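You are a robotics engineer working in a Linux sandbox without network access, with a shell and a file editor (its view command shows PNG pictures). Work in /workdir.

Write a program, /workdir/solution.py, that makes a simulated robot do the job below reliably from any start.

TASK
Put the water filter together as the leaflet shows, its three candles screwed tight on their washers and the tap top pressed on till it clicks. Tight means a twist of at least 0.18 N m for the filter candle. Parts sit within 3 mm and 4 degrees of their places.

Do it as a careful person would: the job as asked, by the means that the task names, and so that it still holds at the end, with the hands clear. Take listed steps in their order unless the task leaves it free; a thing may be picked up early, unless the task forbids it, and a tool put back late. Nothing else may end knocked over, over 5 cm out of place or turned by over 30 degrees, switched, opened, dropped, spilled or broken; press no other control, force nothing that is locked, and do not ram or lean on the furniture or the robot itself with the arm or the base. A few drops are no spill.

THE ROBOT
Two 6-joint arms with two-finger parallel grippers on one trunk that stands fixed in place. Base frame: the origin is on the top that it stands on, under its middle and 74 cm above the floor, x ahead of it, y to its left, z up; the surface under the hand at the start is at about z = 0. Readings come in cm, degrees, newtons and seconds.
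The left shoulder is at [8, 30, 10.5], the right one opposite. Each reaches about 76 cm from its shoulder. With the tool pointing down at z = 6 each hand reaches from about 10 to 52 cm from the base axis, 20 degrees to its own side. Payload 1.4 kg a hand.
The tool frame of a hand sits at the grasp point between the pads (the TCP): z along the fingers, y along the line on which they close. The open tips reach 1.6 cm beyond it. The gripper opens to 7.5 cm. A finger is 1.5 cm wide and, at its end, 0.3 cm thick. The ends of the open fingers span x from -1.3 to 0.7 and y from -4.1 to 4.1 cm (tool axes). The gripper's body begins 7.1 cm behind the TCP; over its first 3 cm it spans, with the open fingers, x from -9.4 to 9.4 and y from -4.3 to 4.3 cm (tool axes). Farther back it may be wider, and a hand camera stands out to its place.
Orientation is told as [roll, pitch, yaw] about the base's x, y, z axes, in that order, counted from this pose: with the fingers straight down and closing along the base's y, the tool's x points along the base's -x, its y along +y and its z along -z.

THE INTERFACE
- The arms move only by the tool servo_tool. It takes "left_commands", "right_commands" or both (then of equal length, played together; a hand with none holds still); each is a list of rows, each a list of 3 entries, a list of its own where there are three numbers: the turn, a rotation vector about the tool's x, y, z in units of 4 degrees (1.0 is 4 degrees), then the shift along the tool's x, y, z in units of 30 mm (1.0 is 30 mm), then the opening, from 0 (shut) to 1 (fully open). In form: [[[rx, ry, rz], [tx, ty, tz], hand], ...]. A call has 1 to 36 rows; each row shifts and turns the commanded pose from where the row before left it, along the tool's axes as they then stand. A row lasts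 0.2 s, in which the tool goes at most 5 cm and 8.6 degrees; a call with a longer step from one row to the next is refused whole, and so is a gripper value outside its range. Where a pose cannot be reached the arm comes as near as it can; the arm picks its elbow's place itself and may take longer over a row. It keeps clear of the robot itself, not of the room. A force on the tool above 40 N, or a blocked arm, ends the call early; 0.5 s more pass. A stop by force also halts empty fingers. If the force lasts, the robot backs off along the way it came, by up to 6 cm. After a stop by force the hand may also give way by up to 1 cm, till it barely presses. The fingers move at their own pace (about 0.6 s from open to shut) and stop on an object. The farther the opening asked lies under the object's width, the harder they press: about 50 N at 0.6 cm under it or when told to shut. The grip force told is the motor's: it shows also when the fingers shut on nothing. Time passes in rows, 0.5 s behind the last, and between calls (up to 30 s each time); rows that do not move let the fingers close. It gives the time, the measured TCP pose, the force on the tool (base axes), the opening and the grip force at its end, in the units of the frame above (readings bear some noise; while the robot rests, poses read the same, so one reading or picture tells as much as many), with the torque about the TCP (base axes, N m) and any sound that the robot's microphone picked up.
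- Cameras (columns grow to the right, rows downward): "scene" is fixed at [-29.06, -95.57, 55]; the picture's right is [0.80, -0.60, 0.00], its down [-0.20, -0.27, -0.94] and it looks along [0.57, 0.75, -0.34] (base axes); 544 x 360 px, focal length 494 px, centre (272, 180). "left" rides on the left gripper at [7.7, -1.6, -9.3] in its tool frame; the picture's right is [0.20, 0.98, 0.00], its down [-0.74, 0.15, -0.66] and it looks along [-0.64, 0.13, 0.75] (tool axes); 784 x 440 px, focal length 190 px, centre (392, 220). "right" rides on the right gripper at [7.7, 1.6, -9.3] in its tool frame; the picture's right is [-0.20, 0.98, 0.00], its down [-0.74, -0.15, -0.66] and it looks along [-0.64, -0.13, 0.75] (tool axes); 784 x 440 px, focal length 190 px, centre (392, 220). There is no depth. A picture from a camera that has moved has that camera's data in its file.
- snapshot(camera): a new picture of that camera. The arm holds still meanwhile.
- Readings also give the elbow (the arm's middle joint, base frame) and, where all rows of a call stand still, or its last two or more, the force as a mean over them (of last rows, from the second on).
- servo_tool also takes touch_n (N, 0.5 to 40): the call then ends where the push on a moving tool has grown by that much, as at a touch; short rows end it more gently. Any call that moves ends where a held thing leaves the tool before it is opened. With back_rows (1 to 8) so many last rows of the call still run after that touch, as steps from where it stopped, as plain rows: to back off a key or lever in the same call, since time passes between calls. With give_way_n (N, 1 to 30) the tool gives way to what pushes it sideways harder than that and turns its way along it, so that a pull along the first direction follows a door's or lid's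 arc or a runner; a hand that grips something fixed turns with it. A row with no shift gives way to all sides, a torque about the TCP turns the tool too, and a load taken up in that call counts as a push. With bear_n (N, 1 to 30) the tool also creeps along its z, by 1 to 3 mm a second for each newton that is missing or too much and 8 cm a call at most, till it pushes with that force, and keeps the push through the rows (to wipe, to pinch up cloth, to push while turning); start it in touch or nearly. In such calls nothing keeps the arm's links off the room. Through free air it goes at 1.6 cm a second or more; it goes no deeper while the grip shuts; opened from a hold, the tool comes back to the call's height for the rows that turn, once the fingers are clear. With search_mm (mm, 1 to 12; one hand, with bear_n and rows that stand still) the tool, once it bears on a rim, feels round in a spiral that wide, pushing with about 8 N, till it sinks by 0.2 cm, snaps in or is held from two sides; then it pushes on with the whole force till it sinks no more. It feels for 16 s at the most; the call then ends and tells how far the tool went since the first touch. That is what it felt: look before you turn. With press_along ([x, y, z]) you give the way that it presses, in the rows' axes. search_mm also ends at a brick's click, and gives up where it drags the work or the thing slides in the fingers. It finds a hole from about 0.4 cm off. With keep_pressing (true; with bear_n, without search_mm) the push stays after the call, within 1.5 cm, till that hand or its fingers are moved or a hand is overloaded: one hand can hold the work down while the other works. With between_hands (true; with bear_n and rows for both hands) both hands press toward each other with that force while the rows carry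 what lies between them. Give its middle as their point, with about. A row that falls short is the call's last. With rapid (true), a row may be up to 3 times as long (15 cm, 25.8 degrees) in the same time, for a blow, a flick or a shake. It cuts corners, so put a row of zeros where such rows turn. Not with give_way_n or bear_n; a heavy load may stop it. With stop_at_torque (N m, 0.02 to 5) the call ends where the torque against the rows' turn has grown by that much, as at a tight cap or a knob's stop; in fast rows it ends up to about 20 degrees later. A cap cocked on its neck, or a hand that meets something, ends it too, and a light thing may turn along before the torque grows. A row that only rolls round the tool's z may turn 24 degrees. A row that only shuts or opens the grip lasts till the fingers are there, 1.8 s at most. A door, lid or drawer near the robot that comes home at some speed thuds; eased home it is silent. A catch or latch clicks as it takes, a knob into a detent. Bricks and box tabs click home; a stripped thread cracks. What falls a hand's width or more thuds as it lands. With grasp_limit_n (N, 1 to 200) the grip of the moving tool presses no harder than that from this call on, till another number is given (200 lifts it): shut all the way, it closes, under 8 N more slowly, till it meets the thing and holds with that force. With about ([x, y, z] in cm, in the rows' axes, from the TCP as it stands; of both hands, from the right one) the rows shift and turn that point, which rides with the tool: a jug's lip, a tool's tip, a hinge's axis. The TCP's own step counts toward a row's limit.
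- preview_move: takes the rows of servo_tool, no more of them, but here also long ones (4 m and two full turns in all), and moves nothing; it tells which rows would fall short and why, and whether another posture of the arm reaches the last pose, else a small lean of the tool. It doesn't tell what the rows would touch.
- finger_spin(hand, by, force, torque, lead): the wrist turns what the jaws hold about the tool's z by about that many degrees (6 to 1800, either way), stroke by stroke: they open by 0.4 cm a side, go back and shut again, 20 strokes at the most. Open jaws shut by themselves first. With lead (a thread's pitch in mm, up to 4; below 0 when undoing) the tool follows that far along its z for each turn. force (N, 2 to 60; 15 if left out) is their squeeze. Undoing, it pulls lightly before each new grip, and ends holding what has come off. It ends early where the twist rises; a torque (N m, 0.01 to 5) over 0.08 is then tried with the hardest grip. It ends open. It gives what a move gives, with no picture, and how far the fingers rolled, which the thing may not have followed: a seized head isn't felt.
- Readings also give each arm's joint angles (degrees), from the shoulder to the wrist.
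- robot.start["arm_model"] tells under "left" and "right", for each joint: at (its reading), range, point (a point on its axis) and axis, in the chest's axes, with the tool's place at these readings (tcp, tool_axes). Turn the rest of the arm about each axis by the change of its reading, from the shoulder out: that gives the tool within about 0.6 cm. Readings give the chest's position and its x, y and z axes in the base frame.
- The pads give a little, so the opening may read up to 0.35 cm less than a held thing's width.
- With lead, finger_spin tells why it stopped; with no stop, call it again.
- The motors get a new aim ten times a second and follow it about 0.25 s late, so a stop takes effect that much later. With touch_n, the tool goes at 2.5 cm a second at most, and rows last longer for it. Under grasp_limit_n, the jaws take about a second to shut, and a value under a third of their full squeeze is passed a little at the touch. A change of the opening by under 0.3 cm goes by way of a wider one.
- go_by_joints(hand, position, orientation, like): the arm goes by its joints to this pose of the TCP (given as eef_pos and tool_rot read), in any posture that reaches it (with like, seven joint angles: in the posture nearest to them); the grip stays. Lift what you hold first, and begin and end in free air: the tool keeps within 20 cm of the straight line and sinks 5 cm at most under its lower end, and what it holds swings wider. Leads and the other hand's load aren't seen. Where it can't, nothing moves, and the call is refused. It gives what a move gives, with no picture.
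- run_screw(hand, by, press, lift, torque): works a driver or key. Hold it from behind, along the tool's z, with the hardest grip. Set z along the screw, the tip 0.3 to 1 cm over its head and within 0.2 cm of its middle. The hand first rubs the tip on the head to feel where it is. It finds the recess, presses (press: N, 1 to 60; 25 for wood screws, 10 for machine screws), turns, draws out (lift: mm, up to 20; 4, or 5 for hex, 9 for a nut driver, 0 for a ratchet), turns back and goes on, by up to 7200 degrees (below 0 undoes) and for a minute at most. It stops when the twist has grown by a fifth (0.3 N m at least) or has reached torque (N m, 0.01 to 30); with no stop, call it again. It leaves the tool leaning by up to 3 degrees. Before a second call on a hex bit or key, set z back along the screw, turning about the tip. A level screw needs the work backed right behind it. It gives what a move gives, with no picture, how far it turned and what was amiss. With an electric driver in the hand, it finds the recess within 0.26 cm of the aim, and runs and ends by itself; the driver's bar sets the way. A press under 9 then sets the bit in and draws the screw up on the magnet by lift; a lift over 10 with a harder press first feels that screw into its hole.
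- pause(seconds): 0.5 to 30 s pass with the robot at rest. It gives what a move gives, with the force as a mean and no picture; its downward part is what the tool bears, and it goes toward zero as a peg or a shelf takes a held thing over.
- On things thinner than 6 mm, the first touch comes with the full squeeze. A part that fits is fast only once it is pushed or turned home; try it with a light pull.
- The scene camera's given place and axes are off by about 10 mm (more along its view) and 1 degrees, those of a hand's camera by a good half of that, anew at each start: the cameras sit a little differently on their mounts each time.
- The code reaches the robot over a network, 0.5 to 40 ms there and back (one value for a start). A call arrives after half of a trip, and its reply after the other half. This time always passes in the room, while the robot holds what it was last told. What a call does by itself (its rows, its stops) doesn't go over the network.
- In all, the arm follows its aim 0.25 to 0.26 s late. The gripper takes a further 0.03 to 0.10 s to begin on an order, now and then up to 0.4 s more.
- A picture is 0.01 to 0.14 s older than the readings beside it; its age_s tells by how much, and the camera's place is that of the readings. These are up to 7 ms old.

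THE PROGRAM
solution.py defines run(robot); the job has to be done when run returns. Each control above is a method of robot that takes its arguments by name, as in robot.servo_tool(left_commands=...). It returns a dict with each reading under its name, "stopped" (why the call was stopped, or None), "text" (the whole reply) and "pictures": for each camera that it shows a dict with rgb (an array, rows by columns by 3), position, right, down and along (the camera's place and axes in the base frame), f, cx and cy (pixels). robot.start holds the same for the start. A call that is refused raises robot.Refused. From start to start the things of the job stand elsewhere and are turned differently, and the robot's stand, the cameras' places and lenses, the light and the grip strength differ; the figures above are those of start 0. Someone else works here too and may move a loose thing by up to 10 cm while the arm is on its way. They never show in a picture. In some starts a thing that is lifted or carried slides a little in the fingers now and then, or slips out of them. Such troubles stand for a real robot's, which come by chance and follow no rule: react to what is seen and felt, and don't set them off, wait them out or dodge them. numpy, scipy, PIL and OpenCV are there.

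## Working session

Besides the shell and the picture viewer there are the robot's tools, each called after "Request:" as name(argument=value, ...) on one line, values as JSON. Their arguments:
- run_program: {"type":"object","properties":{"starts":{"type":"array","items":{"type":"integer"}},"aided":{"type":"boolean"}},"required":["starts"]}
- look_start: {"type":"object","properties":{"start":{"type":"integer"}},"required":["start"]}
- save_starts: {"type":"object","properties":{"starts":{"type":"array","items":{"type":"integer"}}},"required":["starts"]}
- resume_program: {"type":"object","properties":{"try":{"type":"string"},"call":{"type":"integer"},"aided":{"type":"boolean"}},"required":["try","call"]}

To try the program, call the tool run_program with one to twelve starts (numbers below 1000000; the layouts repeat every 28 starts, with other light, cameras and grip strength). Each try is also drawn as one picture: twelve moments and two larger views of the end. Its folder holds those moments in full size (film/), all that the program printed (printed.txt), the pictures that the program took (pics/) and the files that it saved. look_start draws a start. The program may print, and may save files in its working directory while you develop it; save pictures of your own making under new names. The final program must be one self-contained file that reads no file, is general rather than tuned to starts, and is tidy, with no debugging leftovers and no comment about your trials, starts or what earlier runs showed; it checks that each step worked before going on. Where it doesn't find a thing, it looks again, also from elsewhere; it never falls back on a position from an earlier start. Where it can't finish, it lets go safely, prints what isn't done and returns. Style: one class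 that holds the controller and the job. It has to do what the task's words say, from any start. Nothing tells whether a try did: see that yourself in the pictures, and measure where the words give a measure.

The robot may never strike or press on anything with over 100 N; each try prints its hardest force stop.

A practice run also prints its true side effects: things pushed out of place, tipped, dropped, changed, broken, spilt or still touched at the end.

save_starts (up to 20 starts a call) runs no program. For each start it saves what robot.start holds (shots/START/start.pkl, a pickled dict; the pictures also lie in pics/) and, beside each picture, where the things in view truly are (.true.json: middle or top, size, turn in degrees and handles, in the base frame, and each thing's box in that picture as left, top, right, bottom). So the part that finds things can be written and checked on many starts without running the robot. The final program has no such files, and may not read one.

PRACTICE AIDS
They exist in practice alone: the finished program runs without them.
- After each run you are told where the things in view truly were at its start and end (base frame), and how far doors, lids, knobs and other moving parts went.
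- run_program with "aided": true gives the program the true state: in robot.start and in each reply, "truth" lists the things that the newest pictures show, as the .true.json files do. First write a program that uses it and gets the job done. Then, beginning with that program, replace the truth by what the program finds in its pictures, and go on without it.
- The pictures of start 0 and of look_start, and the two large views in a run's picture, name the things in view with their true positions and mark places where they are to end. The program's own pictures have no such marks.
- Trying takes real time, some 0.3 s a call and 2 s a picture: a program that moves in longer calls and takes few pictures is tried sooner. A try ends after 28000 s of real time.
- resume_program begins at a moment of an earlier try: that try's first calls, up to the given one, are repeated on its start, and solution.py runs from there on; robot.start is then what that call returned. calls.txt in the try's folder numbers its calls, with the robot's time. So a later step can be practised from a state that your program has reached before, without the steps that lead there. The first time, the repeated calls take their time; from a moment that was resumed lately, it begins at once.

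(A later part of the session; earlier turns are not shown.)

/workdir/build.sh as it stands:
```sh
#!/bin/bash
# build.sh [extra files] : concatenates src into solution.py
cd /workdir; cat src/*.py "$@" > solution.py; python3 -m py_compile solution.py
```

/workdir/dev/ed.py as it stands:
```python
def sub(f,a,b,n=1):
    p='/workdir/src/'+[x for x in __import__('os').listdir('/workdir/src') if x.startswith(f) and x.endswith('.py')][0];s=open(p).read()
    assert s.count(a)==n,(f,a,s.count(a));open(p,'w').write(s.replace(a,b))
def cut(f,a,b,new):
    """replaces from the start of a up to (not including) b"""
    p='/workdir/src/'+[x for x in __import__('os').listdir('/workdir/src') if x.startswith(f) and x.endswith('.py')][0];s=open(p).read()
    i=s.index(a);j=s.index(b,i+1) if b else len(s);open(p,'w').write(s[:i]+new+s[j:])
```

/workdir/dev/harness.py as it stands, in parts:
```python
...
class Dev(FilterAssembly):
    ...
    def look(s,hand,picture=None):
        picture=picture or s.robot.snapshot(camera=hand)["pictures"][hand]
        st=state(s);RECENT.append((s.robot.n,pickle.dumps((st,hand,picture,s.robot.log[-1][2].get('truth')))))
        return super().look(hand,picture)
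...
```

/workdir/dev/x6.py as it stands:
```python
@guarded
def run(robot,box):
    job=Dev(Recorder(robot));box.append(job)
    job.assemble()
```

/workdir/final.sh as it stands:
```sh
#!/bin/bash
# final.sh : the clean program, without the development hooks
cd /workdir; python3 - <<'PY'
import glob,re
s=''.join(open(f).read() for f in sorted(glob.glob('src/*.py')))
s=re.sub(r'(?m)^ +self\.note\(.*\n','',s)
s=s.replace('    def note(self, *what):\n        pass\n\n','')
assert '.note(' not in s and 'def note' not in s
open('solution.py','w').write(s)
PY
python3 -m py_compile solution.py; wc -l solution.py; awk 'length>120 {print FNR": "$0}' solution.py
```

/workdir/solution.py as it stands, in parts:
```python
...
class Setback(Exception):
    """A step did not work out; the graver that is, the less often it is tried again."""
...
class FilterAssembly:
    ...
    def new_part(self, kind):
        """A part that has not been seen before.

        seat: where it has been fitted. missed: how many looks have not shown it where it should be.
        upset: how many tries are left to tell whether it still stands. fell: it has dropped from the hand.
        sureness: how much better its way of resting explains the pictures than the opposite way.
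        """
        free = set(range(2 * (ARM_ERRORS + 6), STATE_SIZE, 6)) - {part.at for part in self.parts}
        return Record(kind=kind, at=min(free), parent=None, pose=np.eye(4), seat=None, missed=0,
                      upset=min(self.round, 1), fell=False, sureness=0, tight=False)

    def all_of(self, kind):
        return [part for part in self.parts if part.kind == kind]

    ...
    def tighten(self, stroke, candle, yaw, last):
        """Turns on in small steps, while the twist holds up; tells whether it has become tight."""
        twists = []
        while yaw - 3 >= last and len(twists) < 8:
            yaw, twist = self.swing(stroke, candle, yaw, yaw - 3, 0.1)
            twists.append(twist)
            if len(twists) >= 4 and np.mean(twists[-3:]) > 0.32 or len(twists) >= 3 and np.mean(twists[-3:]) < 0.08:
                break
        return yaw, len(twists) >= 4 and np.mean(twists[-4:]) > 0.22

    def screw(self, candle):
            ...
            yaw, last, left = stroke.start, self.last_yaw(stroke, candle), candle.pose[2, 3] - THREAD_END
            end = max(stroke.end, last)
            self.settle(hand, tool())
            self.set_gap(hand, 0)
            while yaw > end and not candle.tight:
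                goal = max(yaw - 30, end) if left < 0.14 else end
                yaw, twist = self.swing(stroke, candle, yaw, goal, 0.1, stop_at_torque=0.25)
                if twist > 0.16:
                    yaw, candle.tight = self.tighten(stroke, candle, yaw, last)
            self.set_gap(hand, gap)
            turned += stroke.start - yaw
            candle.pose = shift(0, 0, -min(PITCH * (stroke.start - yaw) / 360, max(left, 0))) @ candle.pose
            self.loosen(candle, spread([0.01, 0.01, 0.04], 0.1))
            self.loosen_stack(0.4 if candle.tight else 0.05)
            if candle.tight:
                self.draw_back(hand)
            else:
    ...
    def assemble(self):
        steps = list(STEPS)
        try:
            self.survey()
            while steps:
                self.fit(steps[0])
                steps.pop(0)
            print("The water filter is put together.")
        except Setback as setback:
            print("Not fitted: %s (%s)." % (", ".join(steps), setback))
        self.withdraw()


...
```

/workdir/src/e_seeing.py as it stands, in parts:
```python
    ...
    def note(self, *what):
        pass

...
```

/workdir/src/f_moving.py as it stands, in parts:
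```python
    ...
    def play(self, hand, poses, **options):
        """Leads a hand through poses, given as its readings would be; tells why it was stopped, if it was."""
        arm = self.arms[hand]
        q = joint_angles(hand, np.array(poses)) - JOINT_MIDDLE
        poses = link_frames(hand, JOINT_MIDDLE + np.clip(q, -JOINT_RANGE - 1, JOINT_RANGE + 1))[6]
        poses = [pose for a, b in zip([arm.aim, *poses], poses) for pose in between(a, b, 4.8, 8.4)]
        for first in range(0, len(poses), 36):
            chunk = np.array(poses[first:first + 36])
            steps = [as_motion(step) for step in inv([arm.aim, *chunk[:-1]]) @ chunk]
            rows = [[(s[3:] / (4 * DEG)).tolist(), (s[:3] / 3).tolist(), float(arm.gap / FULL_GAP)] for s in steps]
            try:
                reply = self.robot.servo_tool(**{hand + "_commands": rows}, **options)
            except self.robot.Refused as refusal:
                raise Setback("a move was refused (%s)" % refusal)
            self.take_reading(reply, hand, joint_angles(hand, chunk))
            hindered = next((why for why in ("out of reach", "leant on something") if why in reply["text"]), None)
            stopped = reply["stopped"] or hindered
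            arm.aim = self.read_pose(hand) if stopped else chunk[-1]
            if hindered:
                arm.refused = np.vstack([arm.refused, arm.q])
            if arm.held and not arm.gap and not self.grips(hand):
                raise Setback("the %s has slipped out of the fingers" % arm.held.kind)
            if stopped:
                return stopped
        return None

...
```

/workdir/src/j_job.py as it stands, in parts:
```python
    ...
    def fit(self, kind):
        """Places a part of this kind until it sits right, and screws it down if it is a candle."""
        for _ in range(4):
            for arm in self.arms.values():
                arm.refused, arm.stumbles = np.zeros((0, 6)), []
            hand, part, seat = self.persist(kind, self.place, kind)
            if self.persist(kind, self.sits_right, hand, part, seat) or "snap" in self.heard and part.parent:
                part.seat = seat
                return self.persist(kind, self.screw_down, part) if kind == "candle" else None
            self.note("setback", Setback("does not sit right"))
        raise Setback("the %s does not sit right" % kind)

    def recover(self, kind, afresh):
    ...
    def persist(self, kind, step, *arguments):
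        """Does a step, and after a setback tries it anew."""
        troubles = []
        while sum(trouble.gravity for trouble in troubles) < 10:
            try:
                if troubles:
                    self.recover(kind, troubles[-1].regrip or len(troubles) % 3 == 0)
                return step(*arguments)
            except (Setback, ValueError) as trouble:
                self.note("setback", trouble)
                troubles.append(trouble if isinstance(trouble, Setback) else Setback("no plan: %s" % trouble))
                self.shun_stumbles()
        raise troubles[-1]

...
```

```bash
cd /workdir; cat > dev/_e.py <<'EOF'
from ed import *
sub('i', '''        """Turns on in small steps, while the twist holds up; tells whether it has become tight."""
''', '''        """Turns on in small steps while the twist holds up, and judges it by their mean; gives the yaw reached."""
''')
sub('i', '''        return yaw, len(twists) >= 4 and np.mean(twists[-4:]) > 0.22
''', '''        candle.twist = np.mean(twists[-4:]) if len(twists) >= 4 else 0
        candle.tight = candle.twist > (0.22 if len(twists) == 8 else 0.26)
        return yaw
''')
sub('i', '''yaw, candle.tight = self.tighten(''', '''yaw = self.tighten(''')
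sub('d', '''sureness=0, tight=False)''', '''sureness=0, twist=0, tight=False)''')
sub('d', '''than the opposite way.
''', '''than the opposite way.
        twist: the torque (N m) with which a candle was last turned.
''')
sub('j', '''                self.note("setback", trouble)
''', '''                self.note("setback", trouble)
                print("Setback: %s." % trouble)
''')
sub('j', '''            self.note("setback", Setback("does not sit right"))
''', '''            self.note("setback", Setback("does not sit right"))
            print("Setback: the %s does not sit right." % kind)
''')
sub('j', '''            print("The water filter is put together.")
''', '''            twists = ", ".join("%.2f" % candle.twist for candle in self.all_of("candle"))
            print("The water filter is put together; its candles are tight at %s N m." % twists)
''')
EOF
cd dev && python3 _e.py; cd ..; ./final.sh; cp solution.py /tmp/final_v2.py; sed -n '/def tighten/,/return yaw/p;/def fit(/,$p' solution.py
```

```text
2138 solution.py
    def tighten(self, stroke, candle, yaw, last):
        """Turns on in small steps while the twist holds up, and judges it by their mean; gives the yaw reached."""
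        twists = []
        while yaw - 3 >= last and len(twists) < 8:
            yaw, twist = self.swing(stroke, candle, yaw, yaw - 3, 0.1)
            twists.append(twist)
            if len(twists) >= 4 and np.mean(twists[-3:]) > 0.32 or len(twists) >= 3 and np.mean(twists[-3:]) < 0.08:
                break
        candle.twist = np.mean(twists[-4:]) if len(twists) >= 4 else 0
        candle.tight = candle.twist > (0.22 if len(twists) == 8 else 0.26)
        return yaw
    def fit(self, kind):
        """Places a part of this kind until it sits right, and screws it down if it is a candle."""
        for _ in range(4):
            for arm in self.arms.values():
                arm.refused, arm.stumbles = np.zeros((0, 6)), []
            hand, part, seat = self.persist(kind, self.place, kind)
            if self.persist(kind, self.sits_right, hand, part, seat) or "snap" in self.heard and part.parent:
                part.seat = seat
                return self.persist(kind, self.screw_down, part) if kind == "candle" else None
            print("Setback: the %s does not sit right." % kind)
        raise Setback("the %s does not sit right" % kind)

    def recover(self, kind, afresh):
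        """After a setback: gets the hands free, and finds again what has moved or fallen."""
        for hand, arm in self.arms.items():
            if arm.held and not self.grips(hand):
                self.lose(arm.held)
                arm.held = None
            elif arm.held and arm.held.missed:
                self.put(arm.held, hand, arm.held.gripped, self.mishap(arm.held))
            if not arm.held and not arm.gap:
                self.set_gap(hand, self.reply[hand + "_finger_gap"] + 1.5)
            if not self.is_parked(hand):
                self.slide(hand, self.clear_of(hand, self.pose(hand), 4))
                self.look(hand)
            if arm.held and (afresh or arm.held.kind != kind):
                self.set_down(hand, arm.held)

    def shun_stumbles(self):
        """A posture in which things have gone wrong twice is shunned."""
        for hand, arm in self.arms.items():
            if any(abs(arm.q - q).max() < 3 for q in arm.stumbles) and not self.is_parked(hand):
                arm.refused = np.vstack([arm.refused, arm.q])
            arm.stumbles.append(arm.q)

    def persist(self, kind, step, *arguments):
        """Does a step, and after a setback tries it anew."""
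        troubles = []
        while sum(trouble.gravity for trouble in troubles) < 10:
            try:
                if troubles:
                    self.recover(kind, troubles[-1].regrip or len(troubles) % 3 == 0)
                return step(*arguments)
            except (Setback, ValueError) as trouble:
                print("Setback: %s." % trouble)
                troubles.append(trouble if isinstance(trouble, Setback) else Setback("no plan: %s" % trouble))
                self.shun_stumbles()
        raise troubles[-1]

    def park_both(self):
        for hand in SIDES:
            self.park(hand)

    def withdraw(self):
        """Sets down what is still held and folds both arms away."""
        try:
            if self.holder():
                self.persist(None, self.recover, None, True)
            self.persist(None, self.park_both)
        except Setback as setback:
            print("The arms are not folded away: %s." % setback)
            for hand, arm in self.arms.items():
                if arm.held:
                    self.slide(hand, shift(0, 0, -self.pose(arm.held)[2, 3]) @ self.pose(hand), touch_n=6)
                    self.set_gap(hand, FULL_GAP)

    def assemble(self):
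        steps = list(STEPS)
        try:
            self.survey()
            while steps:
                self.fit(steps[0])
                steps.pop(0)
            twists = ", ".join("%.2f" % candle.twist for candle in self.all_of("candle"))
            print("The water filter is put together; its candles are tight at %s N m." % twists)
        except Setback as setback:
            print("Not fitted: %s (%s)." % (", ".join(steps), setback))
        self.withdraw()


def run(robot):
    FilterAssembly(robot).assemble()
```

Request:
run_program(starts=[112,113,114,115,116,117,118,119,120,121,122,123])

```text
start 112: the program ran to its end; ended at 821 s after 551 calls; force stops 0; side effects: none; picture: runs/048_start112/film.png
truly, at the start (base frame, cm): water filter base middle [39.7, 5.0, 8.8], turned -90.0 degrees; tap seal middle [14.9, 20.3, 1.3], turned -97.0 degrees; candle deck middle [33.4, 37.1, 2.1], turned 26.0 degrees; sealing washer middle [31.2, -11.0, 0.4], turned 179.0 degrees; sealing washer middle [11.5, 5.6, 0.4], turned 3.0 degrees; sealing washer middle [15.1, -2.4, 0.4], turned -176.0 degrees; upper tank middle [58.7, 30.9, 5.6], turned -97.0 degrees; filter lid middle [30.5, -25.5, 1.4], turned -90.0 degrees; strainer cup middle [47.4, -11.7, 1.4], turned 20.0 degrees; filler cap middle [46.6, -24.1, 1.5], turned -148.0 degrees; filter candle middle [26.1, 19.4, 4.2], turned -81.0 degrees; filter candle middle [21.0, 8.3, 4.2], turned -37.0 degrees; filter candle middle [12.6, -11.6, 4.2], turned 104.0 degrees; idli mould middle [46.5, -42.3, 2.1], turned -110.0 degrees; idli mould middle [30.0, -43.3, 2.1], turned -55.0 degrees; water filter leaflet middle [66.9, -19.4, 13.3], turned -89.0 degrees
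truly, at the end (base frame, cm): water filter base middle [39.5, 5.7, 8.8], turned -97.0 degrees; candle deck middle [40.9, 6.3, 17.4], turned 23.0 degrees; upper tank middle [41.4, 5.5, 22.0], turned -131.0 degrees; filter lid middle [41.5, 5.4, 28.3], turned -63.0 degrees; strainer cup middle [41.4, 5.4, 29.3], turned -12.0 degrees; filler cap middle [41.5, 5.4, 31.5], turned -116.0 degrees; filter candle middle [37.1, 6.0, 21.4], turned -138.0 degrees; filter candle middle [43.8, 8.9, 21.4], turned -7.0 degrees; filter candle middle [42.9, 1.6, 21.4], turned 140.0 degrees; idli mould middle [30.0, -43.3, 2.1], turned -55.0 degrees; idli mould middle [27.9, -59.0, 2.1], turned -90.0 degrees; idli mould middle [46.5, -42.3, 2.1], turned -110.0 degrees; steamer hood middle [51.0, -60.0, 8.8], turned -90.0 degrees; post knob middle [23.0, -72.0, 1.1], turned -90.0 degrees
The water filter is put together; its candles are tight at 0.31, 0.39, 0.35 N m.

start 113: the program ran to its end; ended at 836 s after 563 calls; force stops 0; side effects: none; picture: runs/048_start113/film.png
truly, at the start (base frame, cm): water filter base middle [36.8, 40.2, 8.8], turned -87.0 degrees; tap seal middle [19.7, 51.1, 1.3], turned 103.0 degrees; candle deck middle [31.7, 70.6, 2.1], turned -82.0 degrees; sealing washer middle [17.6, 22.4, 0.4], turned 89.0 degrees; sealing washer middle [35.4, 55.9, 0.4], turned -24.0 degrees; sealing washer middle [18.1, 38.3, 0.4], turned -37.0 degrees; upper tank middle [59.3, 60.7, 5.6], turned -94.0 degrees; filter lid middle [21.6, 9.6, 1.4], turned -90.0 degrees; strainer cup middle [40.2, 19.4, 1.4], turned 16.0 degrees; filler cap middle [42.5, 7.9, 1.5], turned 91.0 degrees; tap top middle [17.2, 32.0, 1.6], turned 13.0 degrees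; filter candle middle [8.0, 60.9, 4.2], turned -34.0 degrees; filter candle middle [24.8, 23.4, 4.2], turned 168.0 degrees; filter candle middle [5.1, 45.1, 4.2], turned 18.0 degrees; idli mould middle [22.9, -24.0, 2.1], turned -90.0 degrees; steamer dish middle [32.5, -41.0, 7.9], turned -90.0 degrees
truly, at the end (base frame, cm): water filter base middle [34.7, 41.7, 8.8], turned -108.0 degrees; candle deck middle [37.3, 40.8, 17.4], turned -109.0 degrees; upper tank middle [36.5, 41.1, 22.0], turned -102.0 degrees; filter lid middle [36.5, 41.2, 28.3], turned -5.0 degrees; strainer cup middle [36.4, 41.1, 29.3], turned 46.0 degrees; filler cap middle [36.3, 41.1, 31.5], turned 141.0 degrees; tap top middle [24.9, 45.0, 8.7], turned -58.0 degrees; filter candle middle [37.3, 37.0, 21.4], turned 144.0 degrees; filter candle middle [32.5, 42.5, 21.4], turned -111.0 degrees; steamer dish middle [32.5, -41.0, 7.9], turned -90.0 degrees; idli middle [29.0, -58.7, 1.5], turned -90.0 degrees; idli mould middle [22.9, -24.0, 2.1], turned -90.0 degrees; steamer hood middle [46.0, -25.0, 8.8], turned -90.0 degrees; idli middle [36.8, -58.7, 1.5], turned -90.0 degrees; idli middle [29.0, -66.5, 1.5], turned -90.0 degrees; steel platter middle [29.0, -66.5, 0.6], turned -90.0 degrees
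The water filter is put together; its candles are tight at 0.30, 0.38, 0.46 N m.

start 114: the program ran to its end; ended at 810 s after 555 calls; force stops 0; side effects: none; picture: runs/048_start114/film.png
truly, at the start (base frame, cm): water filter base middle [40.8, 13.5, 8.8], turned -90.0 degrees; candle deck middle [25.6, 45.6, 2.1], turned 52.0 degrees; sealing washer middle [24.2, 12.3, 0.4], turned -87.0 degrees; sealing washer middle [20.4, 6.1, 0.4], turned 11.0 degrees; sealing washer middle [24.4, 26.7, 0.4], turned -73.0 degrees; upper tank middle [59.9, 35.5, 5.6], turned -86.0 degrees; filter lid middle [32.1, -13.1, 1.4], turned -89.0 degrees; strainer cup middle [49.3, -2.4, 1.4], turned -85.0 degrees; filler cap middle [49.1, -13.1, 1.5], turned -97.0 degrees; tap top middle [41.4, -0.1, 1.6], turned -86.0 degrees; filter candle middle [13.2, 11.4, 4.2], turned 79.0 degrees; filter candle middle [33.5, 28.0, 4.2], turned -104.0 degrees; filter candle middle [12.7, -10.0, 4.2], turned -61.0 degrees; idli mould middle [46.5, -32.3, 2.1], turned -110.0 degrees; idli mould middle [30.0, -33.3, 2.1], turned -55.0 degrees; steamer hood middle [51.0, -50.0, 8.8], turned -90.0 degrees
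truly, at the end (base frame, cm): water filter base middle [40.3, 14.7, 8.8], turned -101.0 degrees; candle deck middle [41.8, 15.2, 17.4], turned 19.0 degrees; upper tank middle [42.2, 14.4, 22.0], turned -103.0 degrees; filter lid middle [42.3, 14.4, 28.3], turned -60.0 degrees; strainer cup middle [42.3, 14.4, 29.3], turned -116.0 degrees; filler cap middle [42.4, 14.3, 31.5], turned -88.0 degrees; tap top middle [30.1, 16.6, 8.7], turned -130.0 degrees; filter candle middle [38.0, 15.2, 21.4], turned 71.0 degrees; filter candle middle [43.5, 10.4, 21.4], turned -159.0 degrees; filter candle middle [44.9, 17.6, 21.4], turned -19.0 degrees; idli mould middle [27.9, -49.0, 2.1], turned -90.0 degrees; idli mould middle [30.0, -33.3, 2.1], turned -55.0 degrees; post knob middle [23.0, -62.0, 1.1], turned -90.0 degrees; steamer hood middle [51.0, -50.0, 8.8], turned -90.0 degrees; idli mould middle [46.5, -32.3, 2.1], turned -110.0 degrees; steamer dish middle [37.5, -66.0, 7.9], turned -90.0 degrees
The water filter is put together; its candles are tight at 0.30, 0.34, 0.37 N m.

start 115: the program ran to its end; ended at 847 s after 557 calls; force stops 0; side effects: none; picture: runs/048_start115/film.png
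truly, at the start (base frame, cm): water filter base middle [39.1, 12.3, 8.8], turned -88.0 degrees; candle deck middle [29.5, 44.6, 2.1], turned -114.0 degrees; sealing washer middle [30.1, -13.9, 0.4], turned -74.0 degrees; sealing washer middle [31.2, -4.8, 0.4], turned -76.0 degrees; upper tank middle [60.8, 35.2, 5.6], turned 74.0 degrees; filter lid middle [18.0, -12.9, 1.4], turned 90.0 degrees; strainer cup middle [49.1, -4.2, 1.4], turned -11.0 degrees; filler cap middle [50.8, -16.7, 1.5], turned -82.0 degrees; tap top middle [13.0, 1.1, 1.6], turned 110.0 degrees; filter candle middle [11.6, 14.9, 4.2], turned -104.0 degrees; filter candle middle [31.3, 26.9, 4.2], turned -102.0 degrees; filter candle middle [19.0, 25.4, 4.2], turned -122.0 degrees; idli mould middle [46.5, -32.3, 2.1], turned -110.0 degrees; idli mould middle [30.0, -33.3, 2.1], turned -55.0 degrees; steamer hood middle [51.0, -50.0, 8.8], turned -90.0 degrees; idli mould middle [27.9, -49.0, 2.1], turned -90.0 degrees
truly, at the end (base frame, cm): water filter base middle [38.6, 13.1, 8.8], turned -96.0 degrees; candle deck middle [39.9, 12.1, 17.4], turned 144.0 degrees; upper tank middle [40.4, 12.8, 22.0], turned 35.0 degrees; filter lid middle [40.4, 12.9, 28.3], turned 132.0 degrees; strainer cup middle [40.3, 12.9, 29.3], turned -53.0 degrees; filler cap middle [40.3, 12.9, 31.5], turned -78.0 degrees; tap top middle [28.2, 14.2, 8.7], turned 164.0 degrees; filter candle middle [42.9, 16.2, 21.4], turned -123.0 degrees; filter candle middle [42.1, 9.0, 21.4], turned -172.0 degrees; filter candle middle [36.2, 13.2, 21.4], turned -163.0 degrees; idli mould middle [27.9, -49.0, 2.1], turned -90.0 degrees; idli mould middle [30.0, -33.3, 2.1], turned -55.0 degrees; post knob middle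 [23.0, -62.0, 1.1], turned -90.0 degrees; steamer hood middle [51.0, -50.0, 8.8], turned -90.0 degrees; steamer dish middle [37.5, -66.0, 7.9], turned -90.0 degrees; idli mould middle [46.5, -32.3, 2.1], turned -110.0 degrees
Setback: the lid is not where it was.
The water filter is put together; its candles are tight at 0.31, 0.34, 0.37 N m.

start 116: the program ran to its end; ended at 847 s after 560 calls; force stops 0; side effects: none; picture: runs/048_start116/film.png
truly, at the start (base frame, cm): water filter base middle [40.1, 25.4, 8.8], turned -89.0 degrees; tap seal middle [30.5, 9.9, 1.3], turned 160.0 degrees; candle deck middle [37.4, 56.2, 2.1], turned -91.0 degrees; sealing washer middle [27.9, 38.8, 0.4], turned 52.0 degrees; sealing washer middle [24.9, 9.5, 0.4], turned -76.0 degrees; sealing washer middle [20.8, 18.5, 0.4], turned -124.0 degrees; upper tank middle [64.3, 42.8, 5.6], turned 68.0 degrees; filter lid middle [30.8, -4.7, 1.4], turned -89.0 degrees; strainer cup middle [47.8, 6.9, 1.4], turned -115.0 degrees; filler cap middle [47.1, -6.7, 1.5], turned -108.0 degrees; tap top middle [14.5, 23.3, 1.6], turned 125.0 degrees; filter candle middle [16.5, 6.1, 4.2], turned 138.0 degrees; filter candle middle [38.3, 42.4, 4.2], turned -21.0 degrees; filter candle middle [13.4, 48.3, 4.2], turned -111.0 degrees; idli mould middle [46.5, -22.3, 2.1], turned -110.0 degrees; steamer hood middle [51.0, -40.0, 8.8], turned -90.0 degrees
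truly, at the end (base frame, cm): water filter base middle [39.6, 27.0, 8.8], turned -102.0 degrees; candle deck middle [42.3, 26.5, 17.4], turned -102.0 degrees; upper tank middle [41.4, 26.6, 22.0], turned 58.0 degrees; filter lid middle [41.4, 26.6, 28.3], turned -41.0 degrees; strainer cup middle [41.4, 26.6, 29.3], turned -99.0 degrees; filler cap middle [41.4, 26.6, 31.5], turned -70.0 degrees; tap top middle [29.5, 29.2, 8.7], turned 38.0 degrees; filter candle middle [42.7, 22.6, 21.4], turned -82.0 degrees; filter candle middle [37.3, 27.6, 21.4], turned 112.0 degrees; steamer hood middle [51.0, -40.0, 8.8], turned -90.0 degrees; steamer dish middle [37.5, -56.0, 7.9], turned -90.0 degrees; idli mould middle [30.0, -23.3, 2.1], turned -55.0 degrees
The water filter is put together; its candles are tight at 0.36, 0.32, 0.34 N m.

start 117: the program ran to its end; ended at 820 s after 545 calls; force stops 0; side effects: none; picture: runs/048_start117/film.png
truly, at the start (base frame, cm): water filter base middle [37.8, 4.8, 8.8], turned -89.0 degrees; tap seal middle [34.4, -10.9, 1.3], turned 87.0 degrees; candle deck middle [32.3, 35.5, 2.1], turned -88.0 degrees; sealing washer middle [14.3, 13.7, 0.4], turned -107.0 degrees; upper tank middle [55.3, 27.3, 5.6], turned -44.0 degrees; filter lid middle [30.5, -25.5, 1.4], turned -90.0 degrees; strainer cup middle [43.0, -10.8, 1.4], turned 174.0 degrees; filler cap middle [46.3, -23.5, 1.5], turned 126.0 degrees; tap top middle [9.9, -0.2, 1.6], turned -7.0 degrees; filter candle middle [36.5, 20.0, 4.2], turned -7.0 degrees; filter candle middle [16.3, -3.6, 4.2], turned -4.0 degrees; filter candle middle [17.0, 25.0, 4.2], turned 87.0 degrees; idli mould middle [46.5, -42.3, 2.1], turned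 -110.0 degrees; idli mould middle [30.0, -43.3, 2.1], turned -55.0 degrees; water filter leaflet middle [67.0, -14.2, 13.3], turned -91.0 degrees; steamer hood middle [51.0, -60.0, 8.8], turned -90.0 degrees
truly, at the end (base frame, cm): water filter base middle [37.5, 5.8, 8.8], turned -99.0 degrees; candle deck middle [40.2, 5.4, 17.4], turned -99.0 degrees; upper tank middle [39.4, 5.5, 22.0], turned -80.0 degrees; filter lid middle [39.4, 5.5, 28.3], turned -63.0 degrees; strainer cup middle [39.4, 5.5, 29.3], turned 128.0 degrees; filler cap middle [39.5, 5.5, 31.5], turned 161.0 degrees; filter candle middle [42.0, 8.8, 21.4], turned -41.0 degrees; filter candle middle [40.8, 1.6, 21.4], turned 6.0 degrees; filter candle middle [35.1, 6.2, 21.4], turned 14.0 degrees; idli mould middle [30.0, -43.3, 2.1], turned -55.0 degrees; idli mould middle [27.9, -59.0, 2.1], turned -90.0 degrees; idli mould middle [46.5, -42.3, 2.1], turned -110.0 degrees; steamer hood middle [51.0, -60.0, 8.8], turned -90.0 degrees
The water filter is put together; its candles are tight at 0.33, 0.32, 0.31 N m.

start 118: the program ran to its end; ended at 921 s after 583 calls; force stops 0; side effects: none; picture: runs/048_start118/film.png
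truly, at the start (base frame, cm): water filter base middle [39.7, 5.0, 8.8], turned -90.0 degrees; tap seal middle [19.0, -0.3, 1.3], turned 57.0 degrees; candle deck middle [26.0, 34.8, 2.1], turned 169.0 degrees; sealing washer middle [33.0, -12.3, 0.4], turned -128.0 degrees; sealing washer middle [22.2, -7.7, 0.4], turned -130.0 degrees; sealing washer middle [24.4, 2.8, 0.4], turned -93.0 degrees; upper tank middle [51.5, 27.9, 5.6], turned 43.0 degrees; filter lid middle [30.5, -25.5, 1.4], turned -90.0 degrees; strainer cup middle [49.4, -10.1, 1.4], turned 6.0 degrees; filler cap middle [47.3, -26.5, 1.5], turned 116.0 degrees; filter candle middle [29.5, 19.1, 4.2], turned 61.0 degrees; filter candle middle [17.0, 8.7, 4.2], turned -106.0 degrees; filter candle middle [18.2, 17.1, 4.2], turned -61.0 degrees; idli mould middle [46.5, -42.3, 2.1], turned -110.0 degrees; idli mould middle [30.0, -43.3, 2.1], turned -55.0 degrees; water filter leaflet middle [66.4, -13.4, 13.3], turned -90.0 degrees
truly, at the end (base frame, cm): water filter base middle [39.2, 5.8, 8.8], turned -98.0 degrees; candle deck middle [40.7, 6.3, 17.4], turned 21.0 degrees; upper tank middle [41.1, 5.6, 22.0], turned 6.0 degrees; filter lid middle [41.1, 5.6, 28.3], turned -64.0 degrees; strainer cup middle [41.2, 5.6, 29.3], turned 30.0 degrees; filler cap middle [41.2, 5.6, 31.5], turned 161.0 degrees; filter candle middle [42.5, 1.6, 21.4], turned 12.0 degrees; filter candle middle [36.8, 6.1, 21.4], turned -128.0 degrees; filter candle middle [43.6, 8.8, 21.4], turned -82.0 degrees; idli mould middle [30.0, -43.3, 2.1], turned -55.0 degrees; idli mould middle [27.9, -59.0, 2.1], turned -90.0 degrees; idli mould middle [46.5, -42.3, 2.1], turned -110.0 degrees; steamer hood middle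 [51.0, -60.0, 8.8], turned -90.0 degrees; post knob middle [23.0, -72.0, 1.1], turned -90.0 degrees
Setback: the cap has slipped out of the fingers.
The water filter is put together; its candles are tight at 0.29, 0.35, 0.38 N m.

start 119: the program ran to its end; ended at 858 s after 561 calls; force stops 0; side effects: none; picture: runs/048_start119/film.png
truly, at the start (base frame, cm): water filter base middle [39.7, 5.0, 8.8], turned -90.0 degrees; tap seal middle [54.2, -5.7, 1.3], turned -69.0 degrees; candle deck middle [32.3, 35.9, 2.1], turned -96.0 degrees; sealing washer middle [34.6, 19.6, 0.4], turned 80.0 degrees; sealing washer middle [29.5, -12.0, 0.4], turned 99.0 degrees; sealing washer middle [14.4, -13.5, 0.4], turned 125.0 degrees; upper tank middle [53.0, 24.7, 5.6], turned -5.0 degrees; filter lid middle [30.5, -25.5, 1.4], turned -90.0 degrees; strainer cup middle [40.9, -9.8, 1.4], turned -88.0 degrees; filler cap middle [47.5, -25.4, 1.5], turned -62.0 degrees; tap top middle [54.8, 11.4, 1.6], turned -179.0 degrees; filter candle middle [18.2, 6.2, 4.2], turned 41.0 degrees; filter candle middle [25.1, 20.9, 4.2], turned -149.0 degrees; filter candle middle [9.9, 1.1, 4.2], turned 124.0 degrees; idli mould middle [46.5, -42.3, 2.1], turned -110.0 degrees; idli mould middle [30.0, -43.3, 2.1], turned -55.0 degrees
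truly, at the end (base frame, cm): water filter base middle [39.0, 6.6, 8.8], turned -108.0 degrees; candle deck middle [40.1, 5.5, 17.4], turned 131.0 degrees; upper tank middle [40.8, 6.0, 22.0], turned -30.0 degrees; filter lid middle [40.9, 6.0, 28.3], turned -64.0 degrees; strainer cup middle [40.9, 6.0, 29.3], turned -109.0 degrees; filler cap middle [40.9, 6.1, 31.5], turned -25.0 degrees; tap top middle [29.1, 9.8, 8.7], turned -146.0 degrees; filter candle middle [36.8, 7.4, 21.4], turned -173.0 degrees; idli mould middle [30.0, -43.3, 2.1], turned -55.0 degrees; idli mould middle [27.9, -59.0, 2.1], turned -90.0 degrees; idli mould middle [46.5, -42.3, 2.1], turned -110.0 degrees; steamer hood middle [51.0, -60.0, 8.8], turned -90.0 degrees
The water filter is put together; its candles are tight at 0.32, 0.32, 0.35 N m.

start 120: the program ran to its end; ended at 960 s after 575 calls; force stops 0; side effects: none; picture: runs/048_start120/film.png
truly, at the start (base frame, cm): water filter base middle [40.0, 2.8, 8.8], turned -90.0 degrees; candle deck middle [32.9, 34.5, 2.1], turned -90.0 degrees; sealing washer middle [7.9, -10.1, 0.4], turned 63.0 degrees; upper tank middle [55.6, 29.2, 5.6], turned -71.0 degrees; filter lid middle [30.5, -25.5, 1.4], turned -90.0 degrees; strainer cup middle [49.7, -12.8, 1.4], turned -89.0 degrees; filler cap middle [48.5, -26.8, 1.5], turned -72.0 degrees; tap top middle [8.4, -3.7, 1.6], turned 149.0 degrees; filter candle middle [22.8, 16.6, 4.2], turned -4.0 degrees; filter candle middle [15.5, 23.0, 4.2], turned -152.0 degrees; filter candle middle [18.5, -0.4, 4.2], turned 62.0 degrees; idli mould middle [46.5, -42.3, 2.1], turned -110.0 degrees; idli mould middle [30.0, -43.3, 2.1], turned -55.0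 degrees; water filter leaflet middle [66.9, -15.0, 13.3], turned -90.0 degrees; steamer hood middle [51.0, -60.0, 8.8], turned -90.0 degrees; idli mould middle [27.9, -59.0, 2.1], turned -90.0 degrees
truly, at the end (base frame, cm): water filter base middle [39.9, 3.1, 8.8], turned -92.0 degrees; candle deck middle [42.5, 3.0, 17.4], turned -92.0 degrees; upper tank middle [41.7, 3.0, 22.0], turned -102.0 degrees; filter lid middle [41.7, 3.0, 28.3], turned -64.0 degrees; strainer cup middle [41.8, 3.1, 29.3], turned -77.0 degrees; filler cap middle [41.7, 3.0, 31.5], turned -29.0 degrees; tap top middle [29.5, 3.4, 8.7], turned 42.0 degrees; filter candle middle [37.5, 3.2, 21.4], turned -50.0 degrees; filter candle middle [43.9, 6.6, 21.4], turned 153.0 degrees; filter candle middle [43.6, -0.7, 21.4], turned 75.0 degrees; idli mould middle [30.0, -43.3, 2.1], turned -55.0 degrees; idli mould middle [27.9, -59.0, 2.1], turned -90.0 degrees; idli mould middle [46.5, -42.3, 2.1], turned -110.0 degrees; steamer hood middle [51.0, -60.0, 8.8], turned -90.0 degrees; post knob middle [23.0, -72.0, 1.1], turned -90.0 degrees
The water filter is put together; its candles are tight at 0.31, 0.35, 0.28 N m.

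start 121: the program ran to its end; ended at 868 s after 578 calls; force stops 0; side effects: none; picture: runs/048_start121/film.png
truly, at the start (base frame, cm): water filter base middle [40.8, 2.8, 8.8], turned -94.0 degrees; tap seal middle [24.8, -0.5, 1.3], turned 14.0 degrees; candle deck middle [25.9, 34.6, 2.1], turned -165.0 degrees; sealing washer middle [35.9, -15.1, 0.4], turned 28.0 degrees; sealing washer middle [20.1, 1.2, 0.4], turned 178.0 degrees; sealing washer middle [22.6, -7.8, 0.4], turned -140.0 degrees; upper tank middle [56.5, 29.5, 5.6], turned -162.0 degrees; filter lid middle [21.7, -24.0, 1.4], turned -94.0 degrees; strainer cup middle [50.0, -14.7, 1.4], turned -94.0 degrees; filler cap middle [46.7, -25.3, 1.5], turned 176.0 degrees; tap top middle [12.8, 0.4, 1.6], turned 59.0 degrees; filter candle middle [24.4, 18.4, 4.2], turned -80.0 degrees; filter candle middle [41.6, 21.5, 4.2], turned -97.0 degrees; filter candle middle [15.8, 15.6, 4.2], turned -49.0 degrees; idli mould middle [46.5, -42.3, 2.1], turned -110.0 degrees; idli mould middle [30.0, -43.3, 2.1], turned -55.0 degrees
truly, at the end (base frame, cm): water filter base middle [41.0, 4.2, 8.8], turned -105.0 degrees; candle deck middle [42.0, 3.1, 17.4], turned 135.0 degrees; upper tank middle [42.7, 3.7, 22.0], turned 159.0 degrees; filter lid middle [42.8, 3.7, 28.3], turned -52.0 degrees; strainer cup middle [42.8, 3.7, 29.3], turned -77.0 degrees; filler cap middle [42.8, 3.7, 31.5], turned -122.0 degrees; tap top middle [30.9, 6.9, 8.7], turned 146.0 degrees; filter candle middle [38.6, 4.8, 21.4], turned -148.0 degrees; filter candle middle [45.6, 6.7, 21.4], turned -139.0 degrees; idli mould middle [30.0, -43.3, 2.1], turned -55.0 degrees; idli mould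 middle [27.9, -59.0, 2.1], turned -90.0 degrees; idli mould middle [46.5, -42.3, 2.1], turned -110.0 degrees; steamer hood middle [51.0, -60.0, 8.8], turned -90.0 degrees
Setback: the deck has slipped out of the fingers.
Setback: the cap needs another grip.
The water filter is put together; its candles are tight at 0.37, 0.34, 0.29 N m.

start 122: the program ran to its end; ended at 873 s after 575 calls; force stops 0; side effects: none; picture: runs/048_start122/film.png
truly, at the start (base frame, cm): water filter base middle [39.7, 0.0, 8.8], turned -90.0 degrees; tap seal middle [54.1, -2.8, 1.3], turned 34.0 degrees; candle deck middle [34.4, 30.2, 2.1], turned -94.0 degrees; sealing washer middle [14.7, -16.2, 0.4], turned 106.0 degrees; sealing washer middle [10.9, 4.4, 0.4], turned 38.0 degrees; sealing washer middle [22.9, -8.2, 0.4], turned 80.0 degrees; upper tank middle [65.2, 14.5, 5.6], turned -9.0 degrees; filter lid middle [31.3, -30.5, 1.4], turned -90.0 degrees; strainer cup middle [47.4, -17.8, 1.4], turned -57.0 degrees; filler cap middle [48.1, -30.8, 1.5], turned -104.0 degrees; tap top middle [37.9, -17.5, 1.6], turned -79.0 degrees; filter candle middle [21.1, 5.8, 4.2], turned -50.0 degrees; filter candle middle [44.8, 15.6, 4.2], turned 166.0 degrees; filter candle middle [25.3, 14.0, 4.2], turned -65.0 degrees; idli mould middle [46.5, -47.3, 2.1], turned -110.0 degrees; idli mould middle [30.0, -48.3, 2.1], turned -55.0 degrees
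truly, at the end (base frame, cm): water filter base middle [39.9, 0.7, 8.8], turned -96.0 degrees; candle deck middle [42.6, 0.4, 17.4], turned -97.0 degrees; upper tank middle [41.8, 0.5, 22.0], turned -36.0 degrees; filter lid middle [41.9, 0.5, 28.3], turned -55.0 degrees; strainer cup middle [41.9, 0.5, 29.3], turned -32.0 degrees; filler cap middle [41.9, 0.5, 31.5], turned -64.0 degrees; tap top middle [29.6, 1.8, 8.7], turned -88.0 degrees; filter candle middle [37.6, 1.0, 21.4], turned -20.0 degrees; filter candle middle [44.2, 3.9, 21.4], turned -32.0 degrees; idli mould middle [30.0, -48.3, 2.1], turned -55.0 degrees; idli mould middle [27.9, -64.0, 2.1], turned -90.0 degrees; idli mould middle [46.5, -47.3, 2.1], turned -110.0 degrees
Setback: the deck has slipped out of the fingers.
Setback: the washer has slipped out of the fingers.
The water filter is put together; its candles are tight at 0.27, 0.30, 0.35 N m.

start 123: the program ran to its end; ended at 153 s after 76 calls; force stops 0; side effects: none; picture: runs/048_start123/film.png
truly, at the start (base frame, cm): water filter base middle [39.7, 0.0, 8.8], turned -90.0 degrees; tap seal middle [54.3, -5.6, 1.3], turned -13.0 degrees; candle deck middle [24.1, 29.1, 2.1], turned 168.0 degrees; sealing washer middle [20.2, -15.1, 0.4], turned 93.0 degrees; sealing washer middle [42.4, -15.6, 0.4], turned -150.0 degrees; sealing washer middle [15.5, -25.6, 0.4], turned 11.0 degrees; upper tank middle [53.6, 24.3, 5.6], turned -179.0 degrees; filter lid middle [32.4, -29.0, 1.4], turned -96.0 degrees; strainer cup middle [51.3, -17.7, 1.4], turned -88.0 degrees; filler cap middle [49.4, -30.2, 1.5], turned -122.0 degrees; tap top middle [18.9, -6.7, 1.6], turned -58.0 degrees; filter candle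 middle [39.4, 18.7, 4.2], turned 165.0 degrees; filter candle middle [21.7, 1.3, 4.2], turned 166.0 degrees; filter candle middle [27.7, -15.8, 4.2], turned -4.0 degrees; idli mould middle [46.5, -47.3, 2.1], turned -110.0 degrees; idli mould middle [30.0, -48.3, 2.1], turned -55.0 degrees
truly, at the end (base frame, cm): water filter base middle [39.7, 0.0, 8.8], turned -90.0 degrees; tap seal middle [47.4, -8.7, 0.7], turned -64.0 degrees; candle deck middle [24.1, 29.1, 2.1], turned 168.0 degrees; sealing washer middle [20.2, -15.1, 0.4], turned 93.0 degrees; sealing washer middle [42.4, -15.6, 0.4], turned -150.0 degrees; sealing washer middle [15.5, -25.6, 0.4], turned 11.0 degrees; upper tank middle [53.6, 24.3, 5.6], turned -179.0 degrees; filter lid middle [32.4, -29.0, 1.4], turned -96.0 degrees; strainer cup middle [51.3, -17.7, 1.4], turned -88.0 degrees; filler cap middle [49.4, -30.2, 1.5], turned -122.0 degrees; tap top middle [18.9, -6.7, 1.6], turned -58.0 degrees; filter candle middle [39.4, 18.7, 4.2], turned 165.0 degrees; filter candle middle [21.7, 1.3, 4.2], turned 166.0 degrees; filter candle middle [27.7, -15.8, 4.2], turned -4.0 degrees; idli mould middle [30.0, -48.3, 2.1], turned -55.0 degrees; idli mould middle [27.9, -64.0, 2.1], turned -90.0 degrees
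Setback: the seal is not where it was.
Setback: no hand can take the seal to its place.
Setback: no hand can take the seal to its place.
Setback: no hand can take the seal to its place.
Setback: no hand can take the seal to its place.
Setback: no hand can take the seal to its place.
Setback: no hand can take the seal to its place.
Setback: no hand can take the seal to its place.
Setback: no hand can take the seal to its place.
Setback: no hand can take the seal to its place.
Not fitted: seal, tap top, deck, washer, washer, washer, candle, candle, candle, tank, lid, strainer, cap (no hand can take the seal to its place).
```

```bash
cd /workdir; cat runs/048_start123/calls.txt | tr '\n' ';' | sed 's/servo_tool/S/g;s/snapshot/P/g'; ./build.sh dev/harness.py dev/x6.py
```

```text
1 5.9 s S;2 5.9 s P;3 9.2 s S;4 9.2 s P;5 16.5 s S;6 16.6 s P;7 21.5 s S;8 21.6 s P;9 25.4 s S;10 25.4 s P;11 33.2 s S;12 33.2 s P;13 37.6 s S;14 37.6 s P;15 46.0 s S;16 46.1 s P;17 48.4 s S;18 48.5 s P;19 50.9 s S;20 50.9 s P;21 55.4 s S;22 55.4 s P;23 60.6 s S;24 65.4 s S;25 65.5 s P;26 67.3 s S;27 67.4 s P;28 69.4 s S;29 69.5 s P;30 72.6 s S;31 72.6 s P;32 75.1 s S;33 75.1 s P;34 77.6 s S;35 77.6 s P;36 79.9 s S;37 80.0 s P;38 82.3 s S;39 82.3 s P;40 85.1 s S;41 85.1 s P;42 89.2 s S;43 89.2 s P;44 91.8 s S;45 91.8 s P;46 96.0 s S;47 96.0 s P;48 98.1 s S;49 98.2 s P;50 102.9 s S;51 103.0 s P;52 104.8 s S;53 104.9 s P;54 108.1 s S;55 108.1 s P;56 111.3 s S;57 111.3 s P;58 115.4 s S;59 115.4 s P;60 117.3 s S;61 117.3 s P;62 121.5 s S;63 121.6 s P;64 123.9 s S;65 124.0 s P;66 129.3 s S;67 129.4 s P;68 131.5 s S;69 131.5 s P;70 137.4 s S;71 137.5 s P;72 139.3 s S;73 139.4 s P;74 144.8 s S;75 144.8 s P;76 152.6 s S;
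```

View /workdir/runs/048_start123/film.png

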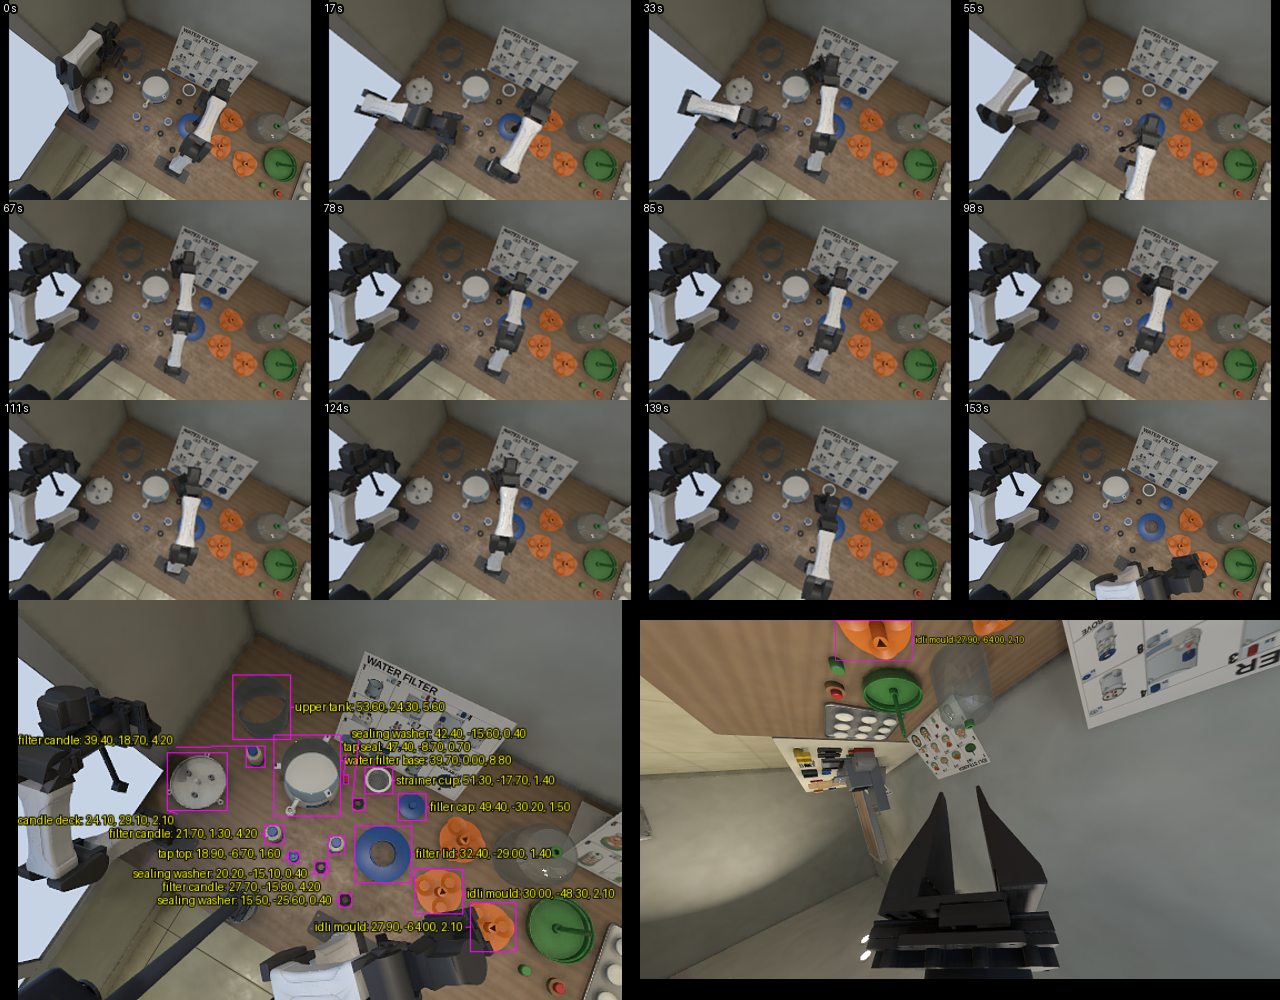

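Request:
run_program(starts=[123], aided=true)

```text
start 123: the program ran to its end; ended at 1086 s after 684 calls; force stops 0; side effects: none; picture: runs/049_start123/film.png
truly, at the start (base frame, cm): water filter base middle [39.7, 0.0, 8.8], turned -90.0 degrees; tap seal middle [54.3, -5.6, 1.3], turned -13.0 degrees; candle deck middle [24.1, 29.1, 2.1], turned 168.0 degrees; sealing washer middle [20.2, -15.1, 0.4], turned 93.0 degrees; sealing washer middle [42.4, -15.6, 0.4], turned -150.0 degrees; sealing washer middle [15.5, -25.6, 0.4], turned 11.0 degrees; upper tank middle [53.6, 24.3, 5.6], turned -179.0 degrees; filter lid middle [32.4, -29.0, 1.4], turned -96.0 degrees; strainer cup middle [51.3, -17.7, 1.4], turned -88.0 degrees; filler cap middle [49.4, -30.2, 1.5], turned -122.0 degrees; tap top middle [18.9, -6.7, 1.6], turned -58.0 degrees; filter candle middle [39.4, 18.7, 4.2], turned 165.0 degrees; filter candle middle [21.7, 1.3, 4.2], turned 166.0 degrees; filter candle middle [27.7, -15.8, 4.2], turned -4.0 degrees; idli mould middle [46.5, -47.3, 2.1], turned -110.0 degrees; idli mould middle [30.0, -48.3, 2.1], turned -55.0 degrees
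truly, at the end (base frame, cm): water filter base middle [39.4, 0.5, 8.8], turned -96.0 degrees; candle deck middle [40.8, 1.1, 17.4], turned 24.0 degrees; sealing washer middle [43.6, 3.8, 16.8], turned -160.0 degrees; upper tank middle [41.2, 0.4, 22.0], turned 149.0 degrees; filter lid middle [41.2, 0.4, 28.3], turned -70.0 degrees; filler cap middle [41.2, 0.3, 31.5], turned -82.0 degrees; tap top middle [29.0, 1.6, 8.7], turned -62.0 degrees; filter candle middle [37.0, 0.8, 21.4], turned 168.0 degrees; filter candle middle [43.6, 3.7, 21.4], turned 7.0 degrees; idli mould middle [30.0, -48.3, 2.1], turned -55.0 degrees; idli mould middle [27.9, -64.0, 2.1], turned -90.0 degrees; idli mould middle [46.5, -47.3, 2.1], turned -110.0 degrees
Setback: the washer does not go in.
Setback: the strainer has slipped out of the fingers.
The water filter is put together; its candles are tight at 0.38, 0.30, 0.45 N m.
```

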